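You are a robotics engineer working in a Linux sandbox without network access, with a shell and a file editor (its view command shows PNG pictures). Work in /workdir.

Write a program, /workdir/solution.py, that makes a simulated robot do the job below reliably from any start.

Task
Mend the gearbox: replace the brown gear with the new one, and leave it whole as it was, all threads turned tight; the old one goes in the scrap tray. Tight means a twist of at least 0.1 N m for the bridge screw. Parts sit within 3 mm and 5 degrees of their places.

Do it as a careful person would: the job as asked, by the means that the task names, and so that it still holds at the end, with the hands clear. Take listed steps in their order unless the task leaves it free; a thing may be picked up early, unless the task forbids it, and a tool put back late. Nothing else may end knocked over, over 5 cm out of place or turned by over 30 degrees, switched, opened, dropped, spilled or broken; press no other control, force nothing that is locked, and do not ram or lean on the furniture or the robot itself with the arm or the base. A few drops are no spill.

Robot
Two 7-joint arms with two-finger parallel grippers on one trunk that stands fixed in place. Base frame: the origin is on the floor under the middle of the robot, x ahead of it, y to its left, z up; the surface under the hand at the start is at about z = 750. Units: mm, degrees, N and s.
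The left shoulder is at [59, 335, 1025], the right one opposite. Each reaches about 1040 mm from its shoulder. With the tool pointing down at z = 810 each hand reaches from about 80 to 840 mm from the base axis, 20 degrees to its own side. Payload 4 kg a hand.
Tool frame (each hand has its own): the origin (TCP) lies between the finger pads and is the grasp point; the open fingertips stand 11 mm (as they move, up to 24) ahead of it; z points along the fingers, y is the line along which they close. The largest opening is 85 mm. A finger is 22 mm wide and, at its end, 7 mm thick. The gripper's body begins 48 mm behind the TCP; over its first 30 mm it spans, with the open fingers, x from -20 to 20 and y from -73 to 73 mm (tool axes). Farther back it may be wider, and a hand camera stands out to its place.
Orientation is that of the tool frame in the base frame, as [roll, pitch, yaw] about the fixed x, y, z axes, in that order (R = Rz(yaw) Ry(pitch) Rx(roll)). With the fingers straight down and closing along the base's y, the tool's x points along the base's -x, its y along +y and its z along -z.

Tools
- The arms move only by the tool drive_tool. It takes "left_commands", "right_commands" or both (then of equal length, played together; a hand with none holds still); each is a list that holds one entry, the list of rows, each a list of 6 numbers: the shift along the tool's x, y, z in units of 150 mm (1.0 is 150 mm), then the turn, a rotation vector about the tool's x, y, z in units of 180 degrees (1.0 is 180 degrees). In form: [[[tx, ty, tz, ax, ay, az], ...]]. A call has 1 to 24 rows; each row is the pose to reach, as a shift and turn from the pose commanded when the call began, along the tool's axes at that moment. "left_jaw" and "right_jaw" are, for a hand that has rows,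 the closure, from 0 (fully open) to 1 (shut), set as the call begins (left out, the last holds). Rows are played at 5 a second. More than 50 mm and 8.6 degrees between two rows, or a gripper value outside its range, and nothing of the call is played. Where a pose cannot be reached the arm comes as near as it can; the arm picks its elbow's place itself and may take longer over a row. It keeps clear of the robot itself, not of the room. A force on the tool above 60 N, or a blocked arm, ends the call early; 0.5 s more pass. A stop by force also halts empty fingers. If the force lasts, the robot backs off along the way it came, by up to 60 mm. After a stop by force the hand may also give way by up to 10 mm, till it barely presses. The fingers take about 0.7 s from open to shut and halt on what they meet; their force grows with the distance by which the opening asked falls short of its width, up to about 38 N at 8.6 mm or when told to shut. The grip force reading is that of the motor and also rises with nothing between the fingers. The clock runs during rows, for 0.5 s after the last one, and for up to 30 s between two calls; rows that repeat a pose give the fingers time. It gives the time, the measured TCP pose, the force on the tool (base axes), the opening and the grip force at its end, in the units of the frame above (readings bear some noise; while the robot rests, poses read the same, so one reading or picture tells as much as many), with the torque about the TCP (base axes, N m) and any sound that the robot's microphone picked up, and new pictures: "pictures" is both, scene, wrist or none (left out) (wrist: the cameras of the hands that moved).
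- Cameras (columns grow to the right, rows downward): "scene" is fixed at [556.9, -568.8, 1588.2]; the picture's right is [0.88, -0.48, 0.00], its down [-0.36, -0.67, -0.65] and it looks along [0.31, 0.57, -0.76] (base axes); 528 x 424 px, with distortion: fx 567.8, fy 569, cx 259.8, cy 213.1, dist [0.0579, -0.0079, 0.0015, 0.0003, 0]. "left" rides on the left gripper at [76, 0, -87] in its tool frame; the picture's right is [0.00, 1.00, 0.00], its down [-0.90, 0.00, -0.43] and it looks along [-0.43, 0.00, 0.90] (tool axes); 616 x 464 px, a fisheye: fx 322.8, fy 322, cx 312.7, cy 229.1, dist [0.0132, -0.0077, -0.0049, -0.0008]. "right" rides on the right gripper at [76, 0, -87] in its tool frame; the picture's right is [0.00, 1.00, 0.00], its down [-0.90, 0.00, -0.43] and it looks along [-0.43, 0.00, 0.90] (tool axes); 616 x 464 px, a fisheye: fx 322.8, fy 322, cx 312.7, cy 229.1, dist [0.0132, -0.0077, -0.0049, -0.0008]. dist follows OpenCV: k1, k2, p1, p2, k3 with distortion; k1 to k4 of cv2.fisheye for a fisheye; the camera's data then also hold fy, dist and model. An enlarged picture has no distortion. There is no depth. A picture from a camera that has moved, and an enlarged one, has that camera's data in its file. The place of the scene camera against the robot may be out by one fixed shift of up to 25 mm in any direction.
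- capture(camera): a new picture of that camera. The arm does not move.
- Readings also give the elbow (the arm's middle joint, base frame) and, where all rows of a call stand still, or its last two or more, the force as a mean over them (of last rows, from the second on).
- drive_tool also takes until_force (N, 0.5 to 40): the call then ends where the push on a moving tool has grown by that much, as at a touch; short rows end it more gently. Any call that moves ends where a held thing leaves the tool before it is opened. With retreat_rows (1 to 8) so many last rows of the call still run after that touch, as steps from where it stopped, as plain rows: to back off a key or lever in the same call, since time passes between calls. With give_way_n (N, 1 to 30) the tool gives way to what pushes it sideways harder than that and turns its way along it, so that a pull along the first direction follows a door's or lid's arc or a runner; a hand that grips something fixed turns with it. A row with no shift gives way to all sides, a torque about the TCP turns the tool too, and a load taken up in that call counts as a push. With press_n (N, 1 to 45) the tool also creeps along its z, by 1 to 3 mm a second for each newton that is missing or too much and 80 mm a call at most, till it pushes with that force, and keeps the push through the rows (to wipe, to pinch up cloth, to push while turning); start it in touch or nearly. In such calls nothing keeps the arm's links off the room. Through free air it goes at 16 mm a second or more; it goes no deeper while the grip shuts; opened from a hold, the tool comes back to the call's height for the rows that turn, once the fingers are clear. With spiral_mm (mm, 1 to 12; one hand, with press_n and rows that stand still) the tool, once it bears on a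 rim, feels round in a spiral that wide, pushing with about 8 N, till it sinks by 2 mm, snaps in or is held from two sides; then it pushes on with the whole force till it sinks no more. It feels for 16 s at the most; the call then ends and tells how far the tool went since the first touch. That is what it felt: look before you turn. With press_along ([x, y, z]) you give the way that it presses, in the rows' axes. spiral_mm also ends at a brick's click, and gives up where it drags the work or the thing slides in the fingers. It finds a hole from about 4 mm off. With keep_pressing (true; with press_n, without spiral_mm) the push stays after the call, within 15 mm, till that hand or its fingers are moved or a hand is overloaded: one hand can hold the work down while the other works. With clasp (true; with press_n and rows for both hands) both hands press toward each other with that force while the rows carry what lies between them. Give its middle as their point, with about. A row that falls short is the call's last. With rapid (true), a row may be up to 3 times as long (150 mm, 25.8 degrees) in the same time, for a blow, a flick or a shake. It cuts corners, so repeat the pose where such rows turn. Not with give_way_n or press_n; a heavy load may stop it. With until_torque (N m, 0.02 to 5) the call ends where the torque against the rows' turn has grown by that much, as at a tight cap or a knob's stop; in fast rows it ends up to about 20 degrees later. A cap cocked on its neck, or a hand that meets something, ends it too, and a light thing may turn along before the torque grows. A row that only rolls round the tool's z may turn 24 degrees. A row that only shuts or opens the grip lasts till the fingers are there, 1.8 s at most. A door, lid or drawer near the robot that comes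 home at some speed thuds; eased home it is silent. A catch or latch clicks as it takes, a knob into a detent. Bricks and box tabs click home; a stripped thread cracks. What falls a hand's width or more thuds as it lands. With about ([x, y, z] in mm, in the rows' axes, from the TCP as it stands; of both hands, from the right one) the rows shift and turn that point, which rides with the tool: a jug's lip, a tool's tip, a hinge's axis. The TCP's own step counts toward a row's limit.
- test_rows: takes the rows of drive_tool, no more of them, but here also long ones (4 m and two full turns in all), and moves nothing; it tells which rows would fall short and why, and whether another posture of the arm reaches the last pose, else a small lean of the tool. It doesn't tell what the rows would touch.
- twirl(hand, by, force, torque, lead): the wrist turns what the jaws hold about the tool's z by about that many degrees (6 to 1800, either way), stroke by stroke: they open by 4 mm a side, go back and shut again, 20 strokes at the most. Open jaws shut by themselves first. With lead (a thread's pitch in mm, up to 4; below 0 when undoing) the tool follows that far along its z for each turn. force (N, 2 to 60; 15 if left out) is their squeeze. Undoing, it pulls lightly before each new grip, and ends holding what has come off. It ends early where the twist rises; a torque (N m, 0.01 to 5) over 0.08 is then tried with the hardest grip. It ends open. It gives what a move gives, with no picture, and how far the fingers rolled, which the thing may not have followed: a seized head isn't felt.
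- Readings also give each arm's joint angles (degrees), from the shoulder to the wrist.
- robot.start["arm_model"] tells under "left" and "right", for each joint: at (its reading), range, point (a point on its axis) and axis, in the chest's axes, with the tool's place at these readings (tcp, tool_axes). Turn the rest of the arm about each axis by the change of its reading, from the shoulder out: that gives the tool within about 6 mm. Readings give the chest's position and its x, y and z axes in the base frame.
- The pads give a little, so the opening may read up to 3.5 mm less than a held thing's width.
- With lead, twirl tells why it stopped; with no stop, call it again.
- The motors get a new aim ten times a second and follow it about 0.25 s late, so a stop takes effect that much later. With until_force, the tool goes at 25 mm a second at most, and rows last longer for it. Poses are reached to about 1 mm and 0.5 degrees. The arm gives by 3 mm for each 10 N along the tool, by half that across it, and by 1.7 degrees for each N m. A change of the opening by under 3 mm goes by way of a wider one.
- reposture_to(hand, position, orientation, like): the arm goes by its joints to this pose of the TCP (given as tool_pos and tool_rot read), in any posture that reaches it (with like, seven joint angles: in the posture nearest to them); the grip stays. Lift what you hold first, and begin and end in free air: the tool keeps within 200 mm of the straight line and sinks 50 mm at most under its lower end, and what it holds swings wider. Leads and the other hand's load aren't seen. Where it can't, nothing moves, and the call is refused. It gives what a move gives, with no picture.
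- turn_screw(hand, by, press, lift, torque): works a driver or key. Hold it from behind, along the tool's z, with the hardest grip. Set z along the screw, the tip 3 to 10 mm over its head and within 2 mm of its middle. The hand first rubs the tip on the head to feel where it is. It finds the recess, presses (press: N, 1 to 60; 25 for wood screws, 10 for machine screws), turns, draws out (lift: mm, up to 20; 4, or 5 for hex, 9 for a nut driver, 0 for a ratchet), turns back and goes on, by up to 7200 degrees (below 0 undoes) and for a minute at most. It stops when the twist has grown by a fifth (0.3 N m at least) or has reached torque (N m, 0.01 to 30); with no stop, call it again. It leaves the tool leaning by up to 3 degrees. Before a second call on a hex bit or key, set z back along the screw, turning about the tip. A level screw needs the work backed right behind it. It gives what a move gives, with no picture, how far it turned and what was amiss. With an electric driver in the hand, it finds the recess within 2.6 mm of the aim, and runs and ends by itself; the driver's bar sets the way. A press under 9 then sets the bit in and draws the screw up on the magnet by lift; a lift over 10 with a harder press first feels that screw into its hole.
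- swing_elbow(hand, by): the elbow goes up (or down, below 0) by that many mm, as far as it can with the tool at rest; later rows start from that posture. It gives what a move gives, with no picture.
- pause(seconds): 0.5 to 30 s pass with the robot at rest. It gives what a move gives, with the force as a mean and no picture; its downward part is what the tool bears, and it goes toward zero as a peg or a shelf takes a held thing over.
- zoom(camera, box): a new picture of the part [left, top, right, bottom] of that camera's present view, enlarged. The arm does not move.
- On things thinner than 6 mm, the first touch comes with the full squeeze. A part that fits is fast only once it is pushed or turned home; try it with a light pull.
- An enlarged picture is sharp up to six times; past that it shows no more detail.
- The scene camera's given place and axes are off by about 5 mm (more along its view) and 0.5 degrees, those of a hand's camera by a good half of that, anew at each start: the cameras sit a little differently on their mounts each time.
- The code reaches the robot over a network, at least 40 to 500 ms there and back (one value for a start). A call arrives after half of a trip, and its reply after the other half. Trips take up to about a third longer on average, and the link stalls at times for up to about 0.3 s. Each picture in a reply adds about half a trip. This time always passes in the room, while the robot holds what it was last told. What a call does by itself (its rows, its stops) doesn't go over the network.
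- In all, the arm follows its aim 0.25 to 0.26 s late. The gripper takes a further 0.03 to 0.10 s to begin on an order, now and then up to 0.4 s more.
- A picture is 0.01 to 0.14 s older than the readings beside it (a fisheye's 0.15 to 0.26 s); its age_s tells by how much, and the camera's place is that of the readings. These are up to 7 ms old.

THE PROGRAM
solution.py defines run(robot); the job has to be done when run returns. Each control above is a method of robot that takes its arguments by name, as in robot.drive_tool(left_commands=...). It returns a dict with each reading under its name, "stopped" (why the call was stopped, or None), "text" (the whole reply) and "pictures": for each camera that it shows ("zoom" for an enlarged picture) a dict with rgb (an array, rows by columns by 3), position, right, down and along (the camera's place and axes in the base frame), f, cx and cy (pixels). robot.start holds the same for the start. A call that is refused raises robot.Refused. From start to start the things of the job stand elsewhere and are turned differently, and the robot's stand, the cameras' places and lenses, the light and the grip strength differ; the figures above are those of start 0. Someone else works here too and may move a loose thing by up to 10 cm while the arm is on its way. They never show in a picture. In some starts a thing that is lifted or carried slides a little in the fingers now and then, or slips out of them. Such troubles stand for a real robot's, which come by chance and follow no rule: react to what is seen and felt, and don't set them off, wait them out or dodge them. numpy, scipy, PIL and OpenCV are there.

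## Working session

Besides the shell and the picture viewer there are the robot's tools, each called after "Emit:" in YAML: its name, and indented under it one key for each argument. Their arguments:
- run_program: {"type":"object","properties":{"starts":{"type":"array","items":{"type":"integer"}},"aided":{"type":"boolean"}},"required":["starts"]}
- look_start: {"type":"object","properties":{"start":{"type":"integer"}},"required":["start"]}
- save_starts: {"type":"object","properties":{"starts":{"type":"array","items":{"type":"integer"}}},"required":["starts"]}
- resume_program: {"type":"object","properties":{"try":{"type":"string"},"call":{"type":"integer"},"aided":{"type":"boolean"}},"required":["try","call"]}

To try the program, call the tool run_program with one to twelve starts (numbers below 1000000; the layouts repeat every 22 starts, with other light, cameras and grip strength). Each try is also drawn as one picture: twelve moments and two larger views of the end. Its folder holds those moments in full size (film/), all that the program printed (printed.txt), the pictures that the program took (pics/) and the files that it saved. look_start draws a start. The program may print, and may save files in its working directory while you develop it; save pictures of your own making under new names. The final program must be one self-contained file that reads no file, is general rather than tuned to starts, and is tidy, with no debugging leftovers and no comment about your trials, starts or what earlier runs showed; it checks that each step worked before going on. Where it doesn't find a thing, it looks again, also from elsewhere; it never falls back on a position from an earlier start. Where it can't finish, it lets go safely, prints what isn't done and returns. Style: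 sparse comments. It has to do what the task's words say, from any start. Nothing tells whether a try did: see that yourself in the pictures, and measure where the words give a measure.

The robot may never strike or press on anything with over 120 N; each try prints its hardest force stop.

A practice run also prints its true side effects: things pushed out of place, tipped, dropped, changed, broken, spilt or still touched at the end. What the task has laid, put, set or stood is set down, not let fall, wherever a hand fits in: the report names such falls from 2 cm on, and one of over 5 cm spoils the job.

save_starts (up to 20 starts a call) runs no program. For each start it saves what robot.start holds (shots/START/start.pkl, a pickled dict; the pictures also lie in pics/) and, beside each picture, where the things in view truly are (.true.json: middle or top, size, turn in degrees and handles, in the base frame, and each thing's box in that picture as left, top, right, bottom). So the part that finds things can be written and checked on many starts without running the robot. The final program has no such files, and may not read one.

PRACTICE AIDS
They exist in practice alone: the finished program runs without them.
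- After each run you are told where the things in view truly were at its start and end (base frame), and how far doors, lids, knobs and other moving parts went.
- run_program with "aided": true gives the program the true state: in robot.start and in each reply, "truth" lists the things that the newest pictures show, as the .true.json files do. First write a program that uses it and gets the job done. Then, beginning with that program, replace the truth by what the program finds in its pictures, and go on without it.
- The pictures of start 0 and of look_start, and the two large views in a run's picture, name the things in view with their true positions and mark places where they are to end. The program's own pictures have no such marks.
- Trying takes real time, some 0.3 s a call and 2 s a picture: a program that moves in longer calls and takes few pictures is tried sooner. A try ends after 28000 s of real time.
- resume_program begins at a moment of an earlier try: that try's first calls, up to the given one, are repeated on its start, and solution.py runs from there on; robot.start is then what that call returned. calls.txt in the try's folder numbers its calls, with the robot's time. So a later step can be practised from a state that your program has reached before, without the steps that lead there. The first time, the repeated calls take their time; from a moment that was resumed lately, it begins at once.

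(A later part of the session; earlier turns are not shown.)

```bash
cd /workdir && ls && wc -l src/*.py && cat build.sh && cat src/a_geom.py src/b_arm.py
```

```text
build.sh
dev.py
devhook.py
exp.py
geo.py
lib0.py
lib1.py
mont.py
part.sh
pics
runs
shots
solution.py
src
src_014
src_027
src_driver
start0
t1.py
t2.py
t3.py
t4.py
t5.py
t6.py
t7.py
t8.py
t9.py
tight.py
tools_ls.py
v
x1.py
x10.py
x11.py
x2.py
x3.py
x4.py
x5.py
x6.py
x7.py
x8.py
x9.py
   69 src/a_geom.py
  200 src/b_arm.py
  213 src/c_vision.py
  158 src/d_parts.py
  489 src/e_job.py
 1129 total
#!/bin/bash
# build.sh [extra files]: the sources, then the extras
cd /workdir
python - "$@" <<'P'
import sys,glob
s='\n\n'.join(open(f).read() for f in sorted(glob.glob('src/*.py')))
for f in sys.argv[1:]: s+='\n\n'+open(f).read()
open('solution.py','w').write(s)
P
python -c "import ast;ast.parse(open('/workdir/solution.py').read())"
from contextlib import suppress

import cv2
import numpy as np
from scipy.spatial.transform import Rotation

UP = np.array([0.0, 0.0, 1.0])
WRIST = 309.5  # from the TCP back to the wrist
REACH = 727.0  # from the shoulder to the wrist
CAMERA = np.array([76.4, 0.0, -86.7])  # a hand camera's nominal place in the tool frame
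POSTURE = [-13, 18, 0, 95, 0, 60, 0]  # joint angles well away from their ends
TABLE = 750.0
CLEAR = 910.0  # TCP height at which a hand passes over the work


def turn(rotvec):
    return Rotation.from_rotvec(rotvec, degrees=True).as_matrix()


def rotvec(R):
    return Rotation.from_matrix(R).as_rotvec(degrees=True)


def unit(v):
    return np.asarray(v, float) / np.maximum(np.linalg.norm(v, axis=-1, keepdims=True), 1e-9)


def wrap(angle, period=360.0):
    return (angle + period / 2) % period - period / 2


def bearing(v):
    return float(np.degrees(np.arctan2(v[1], v[0])))


def swing(axis):
    """The shortest turn, as a rotation vector, that takes UP to axis."""
    across = np.cross(UP, axis)
    return unit(across) * np.degrees(np.arctan2(np.linalg.norm(across), axis[2]))


class Pose:
    def __init__(self, p=(0, 0, 0), R=np.eye(3)):
        self.p, self.R = np.array(p, float), np.array(R, float)

    @staticmethod
    def level(p, yaw):
        return Pose(p, turn(UP * yaw))

    def __matmul__(self, other):
        return Pose(self.at(other.p), self.R @ other.R)

    def at(self, points):
        return np.asarray(points, float) @ self.R.T + self.p

    def inv(self):
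        return Pose(-self.R.T @ self.p, self.R.T)

    def moved(self, shift, by=(0, 0, 0)):
        """Shifted, and turned about its own origin, both in base axes."""
        return Pose(self.p + shift, turn(by) @ self.R)

    @property
    def tilt(self):
        return float(np.linalg.norm(swing(self.R[:, 2])))

    @property
    def yaw(self):
        return bearing(turn(-swing(self.R[:, 2])) @ self.R[:, 0])
class Mishap(Exception):
    """A step went wrong in a way that another try may mend."""


def attitude(heading, lean=0.0, towards=None):
    """Fingers down, the camera on the side of heading, the fingertips leant that way (or towards another bearing)."""
    leaning = turn(UP * (heading if towards is None else towards)) @ [0, -lean, 0]
    return turn(leaning) @ turn(UP * heading) @ np.diag([1.0, -1.0, -1.0])


def heading_of(R):
    return bearing(turn(-swing(-R[:, 2])) @ R[:, 0])


class Arm:
    """One arm. Rows count from the commanded pose, which is not reported, so aim keeps track of it."""

    def __init__(self, robot, name):
        self.robot, self.name, self.side = robot, name, 1 if name == "left" else -1
        start = robot.start
        self.read(start)
        self.aim, self.doubt = self.tool, 0.1
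        self.box = None  # the gearbox's pose by this arm's own readings
        self.load = self.held = None  # the part in the fingers, and its pose in the tool's frame
        self.lens = start["pictures"][name]
        self.mount = np.zeros(6)
        self.camera = Pose(CAMERA, self.tool.R.T @ View.pose_of(self.lens).R)
        self.offsets = []  # of the pictures' camera places against the tool's readings
        joints = np.array(start["arm_model"][name]["point"])
        self.shoulder = np.array(start["chest position"]) + [joints[0, 0], joints[0, 1], joints[1, 2]]

    def read(self, reply):
        def value(key):
            return np.array(reply[f"{self.name}_{key}"], float)

        self.tool = Pose(value("tool_pos"), Rotation.from_euler("xyz", value("tool_rot"), degrees=True).as_matrix())
        self.force, self.torque = value("ft_force"), value("ft_torque")
        self.gap, self.joints = float(value("finger_gap")), value("joint angles")
        self.wrist = self.joints[6]
        self.stopped = reply["stopped"]

    def stretch(self, pose):
        return float(np.linalg.norm(pose.at([0, 0, -WRIST]) - self.shoulder))

    def reaches(self, pose):
        return self.stretch(pose) < REACH

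    def within_reach(self, pose):
        inward = unit((self.shoulder - pose.at([0, 0, -WRIST])) * [1, 1, 0])
        return pose.moved(1.1 * max(self.stretch(pose) - REACH, 0) * inward)

    def outward(self, point):
        return bearing(point - self.shoulder)

    def play(self, rows, gap=None, **options):
        """Rows of shift (mm) and turn (degrees) in the tool's axes; tells whether they were played to the end."""
        rows = np.array(rows, float)
        order = {f"{self.name}_commands": [(rows / [150, 150, 150, 180, 180, 180]).tolist()]}
        if gap is not None:
            order[f"{self.name}_jaw"] = float(np.clip(1 - gap / 85, 0, 1))
        reply = self.robot.drive_tool(**order, **options)
        self.read(reply)
        short = bool(self.stopped) or "out of reach" in reply["text"]
        path = np.vstack([np.zeros(6), rows])
        scatter = 0.5 + (np.diff(path[:, :3], axis=0) ** 2).sum(1).max() / 400  # the arm swings out after fast rows
        if short:
            path = np.concatenate([np.linspace(a, b, 40) for a, b in zip(path, path[1:])])
            got = self.aim.inv() @ self.tool
            askew = (Rotation.from_rotvec(path[:, 3:], degrees=True).inv() * Rotation.from_matrix(got.R)).magnitude()
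            rows = path[[np.argmin(((path[:, :3] - got.p) ** 2).sum(1) + (60 * askew) ** 2)]]
            self.doubt += 0.5
        self.aim = self.aim @ Pose(rows[-1, :3], turn(rows[-1, 3:]))
        off, askew = self.tool.p - self.aim.p, rotvec(self.tool.R @ self.aim.R.T)
        free = np.linalg.norm(self.force) < 2.7
        if "press_n" in options or "now the measured one" in reply["text"]:
            self.aim, self.doubt = self.tool, 0.5
        elif free and max(np.linalg.norm(off), 2 * np.linalg.norm(askew)) > 4 + scatter:
            self.aim, self.doubt = self.tool, 2 * scatter
        elif free and not short and np.linalg.norm(rows[-1, :3]) > 8:
            gain = self.doubt / (self.doubt + scatter)
            self.aim, self.doubt = self.aim.moved(gain * off, gain * askew), (1 - gain) * self.doubt + 0.02
        if self.load is not None and gap is None and self.gap < self.load.width - 6:
            part, self.load = self.load, None
            raise Mishap(f"the {part.name} slipped out of the fingers")
        if self.stopped and "until_force" not in options and "until_torque" not in options:
            raise Mishap(self.stopped)
        return not short

    def follow(self, way, gap=None, **options):
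        for i in range(0, len(way), 24):
            rows = [self.aim.inv() @ p for p in way[i:i + 24]]
            if not self.play([np.r_[r.p, rotvec(r.R)] for r in rows], gap, **options):
                return False
        return True

    def go(self, pose, gap=None, step=45.0, rest=0, **options):
        """Along a straight line, rolling the way that the wrist allows; rest is a number of still rows at the end."""
        first, last = (np.r_[p.p, swing(-p.R[:, 2])[:2], heading_of(p.R)] for p in (self.aim, pose))
        roll = wrap(last[5] - first[5])
        last[5] = first[5] + min((roll, roll - 360, roll + 360), key=lambda r: max(abs(self.wrist - self.side * r), 175))
        count = int(max(1, np.ceil(np.linalg.norm((last - first)[:3]) / step), np.ceil(np.linalg.norm((last - first)[3:]) / 7.5)))
        way = [Pose(w[:3], turn([w[3], w[4], 0]) @ attitude(w[5])) for w in np.linspace(first, last, count + 1)[1:]]
        return self.follow(way + way[-1:] * rest, gap, **options)

    def shift(self, by, **options):
        return self.go(self.aim.moved(by), **options)

    def jaw(self, gap):
        self.play(np.zeros((1, 6)), gap)

    def roll(self, angle, sink=0.0, gap=None, per_row=24.0, rest=0, **options):
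        """About the tool's z and along it, once the fingers have had time to take their new opening."""
        share = np.linspace(0, 1, int(np.ceil(max(abs(angle) / per_row, min(2 * abs(sink), 20), 1))) + 1)[1:]
        share = np.r_[np.zeros(0 if gap is None else 3), share, np.ones(rest)]
        return self.play(np.outer(share, [0, 0, sink, 0, 0, angle]), gap, **options)

    def settle(self, pose):
        """Go there, and wait a little if the arm still stands beside it."""
        self.go(pose, rest=2)
        for _ in range(3):
            if np.linalg.norm((self.tool.p - pose.p)[:2]) > 0.7:
                self.go(pose, rest=1)

    def travel(self, pose, gap=None, rest=0):
        """Up, across above the work, and down; with a load gently, and no higher than it needs."""
        height, step = CLEAR, 45
        if self.load is not None:
            height, step = self.box.p[2] + 20 - (self.aim.R @ self.held.p)[2], 25
        if np.linalg.norm((pose.p - self.aim.p)[:2]) > 15 or np.linalg.norm(rotvec(pose.R @ self.aim.R.T)) > 10:
            if self.aim.p[2] < height - 3:
                self.go(self.within_reach(self.aim.moved(UP * (height - self.aim.p[2]))), step=step)
            if pose.p[2] < height - 3:
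                self.go(self.within_reach(pose.moved(UP * (height - pose.p[2]))), gap, step)
        return self.go(pose, gap, step, rest)

    def close_on(self, part, pose):
        self.play(np.zeros((3, 6)), 0)
        if abs(self.gap - part.width) > 2.5:
            self.jaw(part.width + 12)
            raise Mishap(f"the fingers missed the {part.name}")
        self.load, self.held = part, self.tool.inv() @ pose

    def holding_at(self, pose):
        """The tool's pose that brings the load to this one."""
        return pose @ self.held.inv()

    def release(self):
        width, self.load = self.gap, None
        self.play(np.zeros((2, 6)), width + 9)

    def park(self):
        """Beside the work, and out of a posture that leaves a joint little room."""
        home = Pose((480, 440 * self.side, 1020), attitude(12 * self.side, 10))
        if np.linalg.norm(home.p - self.aim.p) > 10:
            self.travel(home)
        if self.joints[1] < 0 or abs(self.joints - POSTURE).max() > 75:
            with suppress(self.robot.Refused):
                self.read(self.robot.reposture_to(
                    hand=self.name, position=home.p.tolist(), like=POSTURE,
                    orientation=Rotation.from_matrix(home.R).as_euler("xyz", degrees=True).tolist()))
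                self.aim, self.doubt = self.tool, 0.5

    def viewpoint(self, point, distance, heading=0.0, lean=25.0, towards=None):
        """The pose that shows a point just beyond the fingertips, leant further where the reach asks for it."""
        sight = self.camera.at(distance * unit([0, -0.12, 1]))
        away = turn(UP * self.outward(point)) @ [0, -1, 0]
        for more in range(0, 60, 3):
            R = turn(away * more) @ attitude(heading, lean, towards)
            pose = Pose(point - R @ sight, R)
            if self.reaches(pose):
                break
        return pose

    def view(self, picture):
        told = View.pose_of(picture)
        self.offsets.append(told.p - self.tool.at(CAMERA))
        told = told.moved(-np.median(self.offsets, axis=0))
        return View(picture, told, self.mount, told @ self.camera.inv(), self.gap)

    def capture(self):
        return self.view(self.robot.capture(camera=self.name)["pictures"][self.name])

    def zoom(self, point, half):
        """An enlarged picture of what lies within half (mm) of a point."""
        wide = View(self.lens, self.tool @ self.camera, self.mount)
        height, width = wide.rgb.shape[:2]
        size = np.clip(self.lens["f"] * np.arctan(half / np.linalg.norm(point - wide.told.p)), 20, height / 2 - 1)
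        u = np.clip(wide.project(point), size, [width - size, height - size])
        box = [int(v) for v in np.r_[u - size, u + size]]
        return self.view(self.robot.zoom(camera=self.name, box=box)["pictures"]["zoom"])

    def look(self, point, half, distance, *stance):
        self.travel(self.viewpoint(point, distance, *stance), 85 if self.load is None else None, rest=2)
        return self.zoom(point, half)

    def look_round(self, point, distance):
        out = self.outward(point)
        lean = np.linalg.norm(swing(-self.viewpoint(point, distance, out, 0).R[:, 2]))
        return [self.look(point, 110, distance, out + aside, lean + more, out)
                for aside, more in ((-70 * self.side, 0), (0, 30), (70 * self.side, 0))]
```

```bash
cd /workdir && cat src/e_job.py
```

```text
STROKE = 312.0
SCREW_HEAD, HEAD_HEIGHT, SCREW_OPENING = 10.6, 3.7, 16.0
TIGHT = 0.1  # N m
BRIDGE_PATCH, TRAY_PATCH = ((15, 42), (135, 190)), ((88, 125), (88, 125))
COARSE, FINE = (6, 5, 4, 3, 2, 1.5, 1, 0.7, 0.5, 0.4), (2.5, 1.8, 1.2, 0.8, 0.6, 0.5, 0.4)


class Job:
    def __init__(self, robot):
        self.left, self.right = Arm(robot, "left"), Arm(robot, "right")
        self.troubles = (Mishap, robot.Refused, ValueError)
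        self.arm = self.right
        self.box = self.rests = None
        self.places = {}  # where parts were last seen or put
        self.mounted = {OLD, BLUE}
        self.undone = []

    def steps(self):
        return [("find the gearbox", self.find_gearbox),
                ("undo the first screw", lambda: self.undo(SCREWS[1])),
                ("undo the second screw", lambda: self.undo(SCREWS[0])),
                ("lay the bridge aside", self.remove_bridge),
                ("lay the blue gear aside", self.remove_blue),
                ("put the brown gear in the scrap tray", self.scrap_old),
                ("fit the new gear", lambda: self.install(NEW, self.right)),
                ("fit the blue gear", lambda: self.install(BLUE, self.left)),
                ("put the bridge back", self.replace_bridge),
                ("tighten the first screw", lambda: self.tighten(SCREWS[0])),
                ("tighten the second screw", lambda: self.tighten(SCREWS[1])),
                ("look the gearbox over", lambda: self.inspect(GEARBOX))]

    # Seeing

    def use(self, arm):
        (self.left if arm is self.right else self.right).park()
        self.arm = arm
        if arm.box is None:
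            self.survey(arm)
        return arm

    def find_gearbox(self):
        self.left.park()
        self.right.park()
        for x, y in ((620, -40), (620, -220), (560, 120), (480, -80), (760, -80)):
            self.right.travel(self.right.viewpoint(np.array([x, y, 850.0]), 280), 85, rest=1)
            view = self.right.capture()
            for pose in red_oblongs(view, Pose((x, y, TABLE + 99)), 330, *BRIDGE_PATCH):
                self.box = max(pose, pose.moved(0, UP * 180), key=lambda p: np.percentile(
                    blueness(view.plan(p @ Pose((0, OUTPUT_AXLE, -19)), 24, 2)[1]), 80))
                self.use(self.right)
                return
        raise Mishap("no red bridge in sight")

    def survey(self, arm):
        """Three views of the whole gearbox give its pose and the error of this hand's camera mount."""
        views = arm.look_round(self.box.p, 195)
        arm.mount[:] = 0
        pose = fit(views, BRIDGE, self.box, (15, 15, 3, 0, 0, 5), (14, 11, 8, 6, 4, 3))[0]
        pose, share, mount = fit(views, GEARBOX, pose, (10, 10, 10, 0, 0, 5), COARSE, (2, 2, 4, 0.15, 0.15, 0.03))
        if share < 0.55:
            raise Mishap("the gearbox is not seen clearly")
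        arm.mount[:], arm.box, self.box = mount, pose, pose

    def track(self, view, shape, others=()):
        """The gearbox has a little play in its nest, so it is measured anew before each fine move."""
        arm = self.arm
        others = list(others) + [(gear, arm.box @ gear.seat) for gear in self.mounted]
        pose, share, _ = fit([view], shape, arm.box, (1.5, 1.5, 0.1, 0, 0, 0.5), (4, 3) + FINE, others=others)
        if share < 0.45:
            raise Mishap("the gearbox is not seen clearly")
        arm.box = pose

    def inspect(self, shape):
        arm = self.arm
        view = arm.look(arm.box.at(UP * -10), 100, 190, arm.box.yaw, 20)
        self.track(view, shape)
        return view

    def on_axle(self, view, gear, rises=(0,)):
        """The gear's pose if it is on its axle, at about one of these heights above its seat."""
        above = [(BLUE, self.arm.box @ BLUE.seat)] if gear is not BLUE and BLUE in self.mounted else []
        for rise in rises:
            guess = (self.arm.box @ gear.seat).moved(UP * rise)
            pose, share = locate_gear([view], gear, guess, 2, others=above)
            if share > 0.45 and np.linalg.norm(pose.p - guess.p) < 3 and pose.tilt < 4:
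                return pose
        return None

    def find_gear(self, gear, view):
        """A gear's pose: on its axle in this view of the gearbox, or else wherever it lies."""
        arm, pose = self.arm, self.on_axle(view, gear, (0, 4, 8, 12))
        if pose is not None:
            self.mounted.add(gear)
            return pose
        self.mounted.discard(gear)
        stations = [self.box.at([x, y * arm.side, z]) for x, y, z in (
            (50, 190, BOARD_TOP), (100, 0, BOARD_TOP), (20, 330, BOARD_TOP), (-90, 100, BOARD_TOP),
            (0, 0, PLATE_TOP + 10), (-90, -60, BOARD_TOP), (50, -190, BOARD_TOP))]
        for station in ([self.places[gear].p] if gear in self.places else []) + stations:
            view = arm.look(station, 170, 280, self.box.yaw, 25)
            for place in gear_candidates(view, Pose(station + UP * 6), 190, gear):
                pose, share = locate_gear([arm.zoom(place, 60)], gear, Pose(place - UP * gear.face), 12, 21, (3, 3, 5, 4, 4, 4))
                if share > 0.55:
                    self.places[gear] = pose
                    return pose
        raise Mishap(f"the {gear.name} is not in sight")

    def find_bridge(self):
        """The bridge's pose, on the gearbox or on the board."""
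        arm = self.arm
        for station in ((0, 0, 0), (-60, 120, BOARD_TOP + 8), (60, 120, BOARD_TOP + 8), (-60, -80, BOARD_TOP + 8)):
            plane = arm.box @ Pose(station)
            for pose in red_oblongs(arm.look(plane.p, 170, 280, self.box.yaw, 25), plane, 190, *BRIDGE_PATCH):
                pose = Pose.level(pose.p, self.box.yaw + wrap(pose.yaw - self.box.yaw, 180))
                pose, share, _ = fit(arm.look_round(pose.p, 230), BRIDGE, pose, (8, 8, 8, 5, 0.2, 5), (11, 8) + COARSE)
                if share > 0.5:
                    return pose
        raise Mishap("the bridge is not in sight")

    def board_view(self):
        """A view of the board's free half, beside the motor's end of the gearbox."""
        plane = self.arm.box @ Pose((-30, 180, BOARD_TOP))
        return self.arm.look(plane.p, 160, 290, self.box.yaw, 25), plane

    def free_spot(self, radius):
        view, plane = self.board_view()
        points, bare, seen = bare_board(view, plane, 150)
        room = cv2.distanceTransform(np.pad(bare & seen, 1).astype(np.uint8), cv2.DIST_L2, 5)[1:-1, 1:-1]
        if room.max() < radius + 2:
            raise Mishap("no free place on the board")
        best = np.minimum(room, radius + 12) - 0.01 * np.linalg.norm(points - plane.p, axis=2)
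        return points[np.unravel_index(best.argmax(), best.shape)]

    # Screws

    def screw_pose(self, y, height):
        """Fingertips round a screw at a height above the bridge, as upright as the reach allows."""
        arm = self.arm
        head = arm.box.at([0, y, height])
        for lean in np.arange(0, 12, 0.5):
            R = attitude(heading_of(arm.aim.R), lean, arm.outward(head))
            pose = Pose(head - R[:, 2] * tip_reach(SCREW_HEAD), R)
            if arm.reaches(pose):
                break
        return pose

    def touch(self, y, gap, expected):
        """How far above the bridge, as it is seen, the fingertips meet something."""
        arm = self.arm
        arm.go(self.screw_pose(y, expected + 14), gap)
        if arm.go(self.screw_pose(y, expected + 4), step=2.5, until_force=4):
            arm.go(self.screw_pose(y, expected - 5), step=0.8, until_force=3)
        return arm.tool.p[2] - self.screw_pose(y, 0).p[2]

    def take_screw(self, y):
        """Bring the nearer hand's open fingers round a screw; gives the height at which they touch the bridge."""
        head = self.box.at([0, y, 0])
        arm = self.use(min((self.left, self.right), key=lambda a: np.linalg.norm(head - a.shoulder)))
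        arm.travel(arm.within_reach(Pose(head + UP * 65, attitude(-25 * arm.side))), 85, rest=2)
        self.track(arm.zoom(arm.box.at([0, y / 3, 0]), 110), GEARBOX)
        floor = self.touch(y, SCREW_OPENING, 0)
        if abs(floor) > 3:
            raise Mishap("the fingers did not come down beside the screw")
        arm.go(self.screw_pose(y, floor + 1.5))
        return floor

    def wind_back(self, way, y, height):
        """Open, and roll to where a stroke begins; way is 1 for tightening, -1 for undoing, 0 for mid-range."""
        arm = self.arm
        sink = arm.aim.p[2] - self.screw_pose(y, height).p[2]
        arm.roll(-way * STROKE / 2 - arm.side * arm.wrist, sink, SCREW_OPENING)

    def leave_screw(self, y):
        self.arm.jaw(SCREW_OPENING)
        self.arm.go(self.screw_pose(y, 20))
        self.arm.roll(-self.arm.side * self.arm.wrist)

    def on_head(self):
        return abs(self.arm.gap - SCREW_HEAD) < 2

    def undo(self, y):
        """Turn a screw until it lifts freely, and leave it standing in the bridge."""
        floor, arm = self.take_screw(y), self.arm
        for stroke in range(14):
            self.wind_back(-1, y, floor + min(0.2 + 0.3 * stroke, 1.0))
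            arm.roll(-STROKE, -0.3 * min(stroke, 3), 0, until_torque=1)
            if stroke >= 6 and self.on_head() and self.lifts_freely():
                return self.leave_screw(y)
        raise Mishap("the screw does not come free")

    def lifts_freely(self):
        arm, start = self.arm, self.arm.aim
        free = all(arm.go(start.moved(UP * rise), rest=4) and arm.force[2] > -1.5 for rise in (2, 3.5))
        arm.go(start.moved(UP * -0.5))
        return free

    def bears(self, torque, angle, **options):
        """Twist steadily; tells whether the screw resisted with that torque."""
        self.arm.roll(angle, per_row=6, until_torque=torque, **options)
        return "torque" in (self.arm.stopped or "")

    def head_is_down(self, y, floor):
        return abs(self.touch(y, 0, floor + HEAD_HEIGHT) - floor - HEAD_HEIGHT) < 0.8

    def run_in(self, y, floor):
        """Turn a screw until its head lies on the bridge; tells whether the fingers' pinch has made it tight."""
        arm = self.arm
        for stroke in range(20):
            self.wind_back(1, y, floor + np.clip(2.7 - 0.4 * stroke, 0.6, 1.5))
            arm.roll(STROKE, 0.9 if stroke < 5 else 0.3, 0, until_torque=0.3)
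            if stroke >= 8 and stroke % 2 == 0:
                self.wind_back(0, y, floor + 0.6)
                arm.jaw(0)
                tight = self.bears(1.4 * TIGHT, 60)
                self.leave_screw(y)
                if self.head_is_down(y, floor):
                    return tight
                arm.go(self.screw_pose(y, 20))
                arm.go(self.screw_pose(y, 14), SCREW_OPENING, rest=3)
                arm.go(self.screw_pose(y, floor + 1), step=3, until_force=8)
        raise Mishap("the screw does not draw home")

    def wring(self, y, floor, torque):
        """Twist a screw with the shut fingertips pressed on its head, which takes the arm's force, not the grip's."""
        arm = self.arm
        arm.go(self.screw_pose(y, 20))
        arm.roll(-40 - arm.side * arm.wrist)
        if not self.head_is_down(y, floor):
            raise Mishap("the fingertips did not come down on the screw")
        arm.play(np.zeros((6, 6)), press_n=45, keep_pressing=True)
        tight = self.bears(torque, 84, press_n=45)
        arm.go(arm.within_reach(arm.aim.moved(UP * 45)), step=15, rest=3)
        return tight

    def tighten(self, y):
        floor = self.take_screw(y)
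        if not (self.run_in(y, floor) or any(self.wring(y, floor, k * TIGHT) for k in (1.8, 1.8, 1.2, 1.2, 1.2))):
            self.undone.append("confirm the twist of a bridge screw")
        self.arm.go(self.screw_pose(y, 25))

    # Carrying

    def clearance(self, tool, gap, spare):
        """How near the hand comes to the gearbox, the part spare apart."""
        box = self.arm.box
        points = (box.inv() @ tool).at(hand_points(gap))
        plate = (np.c_[abs(points[:, :2]), points[:, 2]] - [38, 88, PLATE_TOP]).max(1).min()
        return min([plate, FRAME.distance(points)] + [g.distance(points - g.seat.p) for g in self.mounted if g is not spare])

    def easiest(self, options, tool_of, part):
        """The option whose tool pose is within reach, clear of the gearbox, and nearest to pointing outward."""
        arm = self.arm

        def cost(option):
            tool = tool_of(option)
            askew = abs(wrap(heading_of(tool.R) - arm.outward(tool.p)))
            return (max(arm.stretch(tool.moved(UP * 35)) - REACH + 5, 0) + (askew / 45) ** 2 + np.degrees(np.arccos(-tool.R[2, 2])) / 12
                    + 0.6 * max(7 - self.clearance(tool, part.width + 9, part), 0))

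        return min(options, key=cost)

    def pick_gear(self, gear, pose, bound_for):
        """Take a gear by its pinion or hub."""
        arm, on_axle = self.arm, gear in self.mounted
        out = attitude(arm.outward(bound_for)) @ attitude(0).T
        leans = [a for a in range(12, 40, 3) if arm.reaches(Pose(bound_for + UP * 50, out) @ gear.grip(0, a - 3))] or [39]
        grips = [gear.grip(h, a) for h in range(15, 360, 30 if gear.pinion else 15) for a in leans
                 if abs(wrap(pose.yaw + h - arm.outward(pose.p))) < 100]
        grip = self.easiest(grips, lambda g: pose @ g, gear)
        if not on_axle:
            arm.travel((pose @ grip).moved(UP * 60), 85, rest=2)
            again, share = locate_gear([arm.zoom(pose.at(UP * 12), 55)], gear, pose, 8, 7)
            if share < 0.5 or np.linalg.norm(again.p - pose.p) > 8:
                raise Mishap(f"the {gear.name} has moved")
            pose = again @ Pose.level((0, 0, 0), round((again.inv() @ pose).yaw / self.symmetry(gear)) * self.symmetry(gear))
        arm.travel(pose @ Pose(UP * 30) @ grip, gear.width + 9)
        arm.go(pose @ grip, step=2.5, until_force=5)
        if np.linalg.norm(arm.tool.p - (pose @ grip).p) > 3.5:
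            raise Mishap(f"the fingers met something above the {gear.name}")
        arm.close_on(gear, pose)
        if on_axle:
            if not arm.shift(UP * (AXLE_TOP - gear.seat.p[2] + 6), step=4, until_force=15):
                raise Mishap(f"the {gear.name} sticks on its axle")
            self.mounted.remove(gear)
        else:
            uphill = unit(UP - pose.R[:, 2] * pose.R[2, 2]) * 6 * (pose.tilt > 4)
            arm.shift(uphill + UP * 1.5, step=3)
            arm.shift(UP * 25, step=8)

    @staticmethod
    def symmetry(gear):
        return 90.0 if gear.pinion else 360.0 / gear.teeth

    def set_down(self, place):
        """Lower the load until it is borne, and let go."""
        arm = self.arm
        tool = arm.holding_at(place)
        arm.travel(tool.moved(UP * 25))
        if arm.go(tool.moved(UP * 5), step=4, until_force=5):
            arm.go(tool.moved(UP * -8), step=1.0, until_force=3)
        self.places[arm.load] = arm.tool @ arm.held
        arm.release()
        arm.shift(UP * 35)

    def lay_gear(self, point):
        places = [Pose.level(point, yaw) for yaw in range(0, 360, 10)]
        self.set_down(self.easiest(places, self.arm.holding_at, self.arm.load))

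    def thread_on(self, tool, above, twists=()):
        """Lower a part from above its axle to the tool's seated pose; tells whether it got there."""
        arm = self.arm
        arm.settle(tool.moved(UP * (above + 3)))
        if not arm.go(tool.moved(UP * (above - 7 if above > 10 else -2)), step=1.0, until_force=7) and arm.tool.p[2] - tool.p[2] > above - 3:
            return False
        for twist in (tool,) + tuple(twists):
            left = arm.tool.p[2] - tool.p[2]
            if twist is not tool:
                arm.go(twist.moved(UP * (left + 1)))
            if above > 10:
                arm.go(twist.moved(UP * -3), step=1.4, until_force=7)
            if arm.tool.p[2] - tool.p[2] < 2:
                return True
        return False

    # Gears

    def remove_blue(self):
        self.use(self.left)
        spot = self.free_spot(BLUE.radius)
        self.pick_gear(BLUE, self.find_gear(BLUE, self.inspect(FRAME)), spot)
        self.lay_gear(spot)

    def find_tray(self):
        arm = self.arm
        stations = [self.box.at([x, y, BOARD_TOP]) for x, y in ((30, 250), (30, 380), (120, 250), (-60, 250))]
        for station in stations:
            view = arm.look(station - self.box.R[:, 0] * 70 * (arm.load is not None), 200, 290, self.box.yaw, 25)
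            for pose in red_oblongs(view, Pose(station + UP * 25), 200, *TRAY_PATCH):
                return pose.moved(UP * -21)
        raise Mishap("the scrap tray is not in sight")

    def old_in_tray(self):
        tray = self.find_tray()
        return locate_gear([self.arm.zoom(tray.p, 70)], OLD, tray, 22)[1] > 0.35

    def scrap_old(self):
        self.use(self.left)
        if OLD in self.mounted or not self.old_in_tray():
            self.pick_gear(OLD, self.find_gear(OLD, self.inspect(FRAME)), self.box.at([0, 330, BOARD_TOP]))
            self.lay_gear(self.find_tray().p)
            if not self.old_in_tray():
                raise Mishap("the brown gear does not lie in the tray")

    def meshing_yaw(self, gear, view):
        """The turn, in the gearbox's frame, at which a gear's teeth fall between those of the pinion that drives it."""
        arm = self.arm
        if gear is NEW:
            score, pinion = best_ring(view, arm.box @ Pose((0, MOTOR_SHAFT, -29)), 2, 12, np.array([1.0, 0.0, -1.0]))
            pinion = pinion if score > 0.3 else None
        else:
            pinion = self.on_axle(view, NEW)
        if pinion is None:
            raise Mishap("the driving pinion is not seen")
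        return 90 - wrap(pinion.yaw - arm.box.yaw + 90, 30) * 12 / gear.teeth + 180 / gear.teeth

    def install(self, gear, arm):
        self.use(arm)
        view = self.inspect(FRAME)
        if self.on_axle(view, gear) is not None:
            return self.mounted.add(gear)
        mesh, pitch = self.meshing_yaw(gear, view), 360 / gear.teeth
        self.pick_gear(gear, self.find_gear(gear, view), arm.box.at(gear.seat.p))
        above = AXLE_TOP - gear.seat.p[2]

        def tool(yaw):
            return arm.holding_at(arm.box @ Pose.level(gear.seat.p, yaw))

        yaw = self.easiest(mesh + pitch * np.arange(gear.teeth), tool, gear)
        for _ in range(5):
            arm.travel(tool(yaw).moved(UP * (above + 10)), rest=2)
            view = arm.zoom(arm.box.at(gear.seat.p + UP * 25), 95)
            pose, share = locate_gear([view], gear, view.tool @ arm.held, 8, 14)
            if share < 0.45:
                raise Mishap(f"the {gear.name} is not seen between the fingers")
            self.track(view, FRAME, [(gear, pose)])
            yaw += pitch * round(((view.tool @ arm.held).inv() @ pose).yaw / pitch)
            arm.held = view.tool.inv() @ pose
            if self.thread_on(tool(yaw), above, [tool(yaw + a) for a in (3, -3, 6)]):
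                break
            arm.shift(UP * (tool(yaw).p[2] + above + 10 - arm.aim.p[2]), step=6)
        else:
            raise Mishap(f"the {gear.name} does not go onto its axle")
        arm.release()
        arm.shift(UP * 35)
        self.mounted.add(gear)
        if self.on_axle(self.inspect(FRAME), gear) is None:
            raise Mishap(f"the {gear.name} does not sit home")

    # The bridge

    def pick_bridge(self, bound_for):
        """Take the bridge by its sides, with the screws hanging in it."""
        arm, pose = self.arm, self.places.pop(BRIDGE, None) or self.find_bridge()
        depth = np.clip(pose.p[2] - arm.box.p[2] - BOARD_TOP - 1, 4.5, 11.3)
        for lean in range(18, 46, 3):
            R = attitude(-90, lean)
            grip = Pose([0, -15, 11 * np.sin(np.radians(lean)) - depth] - R[:, 2] * tip_reach(BRIDGE.width), R)
            if all(arm.reaches((p @ grip).moved(UP * 30)) for p in (pose, bound_for)):
                break
        arm.travel((pose @ grip).moved(UP * 45), 60, rest=2)
        pose, share, _ = fit([arm.zoom(pose.at([0, -15, 0]), 90)], BRIDGE, pose, (3, 3, 0.3, 0, 0, 2), COARSE)
        if share < 0.5:
            raise Mishap("the bridge has moved")
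        arm.go((pose @ grip).moved(UP * 22), BRIDGE.width + 10)
        arm.go(pose @ grip, step=2.0, until_force=4)
        if np.linalg.norm(arm.tool.p - (pose @ grip).p) > 3.5:
            raise Mishap("the fingers met something above the bridge")
        arm.close_on(BRIDGE, pose)
        if not arm.shift(UP * 20, step=1.5, until_force=10):
            arm.go(arm.holding_at(pose), step=1.5, until_force=10)
            arm.release()
            raise Mishap("the bridge is held down")

    def remove_bridge(self):
        arm = self.use(self.left)
        if self.rests is None:
            view, plane = self.board_view()
            rests = find_rests(view, plane.moved(UP * 8), 150)
            if rests is None:
                raise Mishap("the bridge's rests are not in sight")
            self.rests, self.places[BRIDGE] = Pose(rests + UP * 6, arm.box.R), arm.box
        self.pick_bridge(self.rests)
        self.set_down(self.rests)

    def replace_bridge(self):
        arm = self.use(self.left)
        self.pick_bridge(arm.box)
        for _ in range(5):
            arm.travel(arm.holding_at(arm.box).moved(UP * 19), rest=2)
            view = arm.zoom(arm.box.at([0, -20, 0]), 95)
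            pose, share, _ = fit([view], BRIDGE, view.tool @ arm.held, (3, 3, 2, 2, 0.05, 1), COARSE)
            if share < 0.5:
                raise Mishap("the bridge is not seen between the fingers")
            self.track(view, FRAME, [(BRIDGE, pose)])
            arm.held = view.tool.inv() @ pose
            if self.thread_on(arm.holding_at(arm.box), 8):
                break
            arm.shift(UP * 14, step=4)
        else:
            raise Mishap("the bridge does not go onto the axles")
        arm.release()
        arm.shift(UP * 35)
        self.inspect(GEARBOX)

    # Mishaps

    def recover(self):
        """Get clear of the work, and set down what is held."""
        arm = self.arm
        if arm.load is None:
            arm.jaw(min(arm.gap + 6, 85))
        arm.go(arm.within_reach(arm.aim.moved(UP * max(CLEAR - arm.aim.p[2], 1))), step=8, until_force=20)
        if arm.load is BRIDGE:
            self.set_down(self.rests)
        elif arm.load is not None:
            self.lay_gear(self.places[NEW].p if arm.load is NEW else self.free_spot(arm.load.radius))
        arm.park()

    def attempt(self, name, step, tries=4):
        for _ in range(tries):
            try:
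                step()
                return True
            except self.troubles as trouble:
                print(f"Could not {name}: {trouble}")
                if step != self.recover:
                    self.attempt("get clear", self.recover)
        return False


def run(robot):
    job = Job(robot)
    steps = job.steps()
    for i, (name, step) in enumerate(steps):
        if not job.attempt(name, step):
            job.undone += [name for name, _ in steps[i:]]
            break
    job.attempt("draw the hand back", job.arm.park)
    print("Not done: " + "; ".join(job.undone) if job.undone else "The gearbox is mended.")
```

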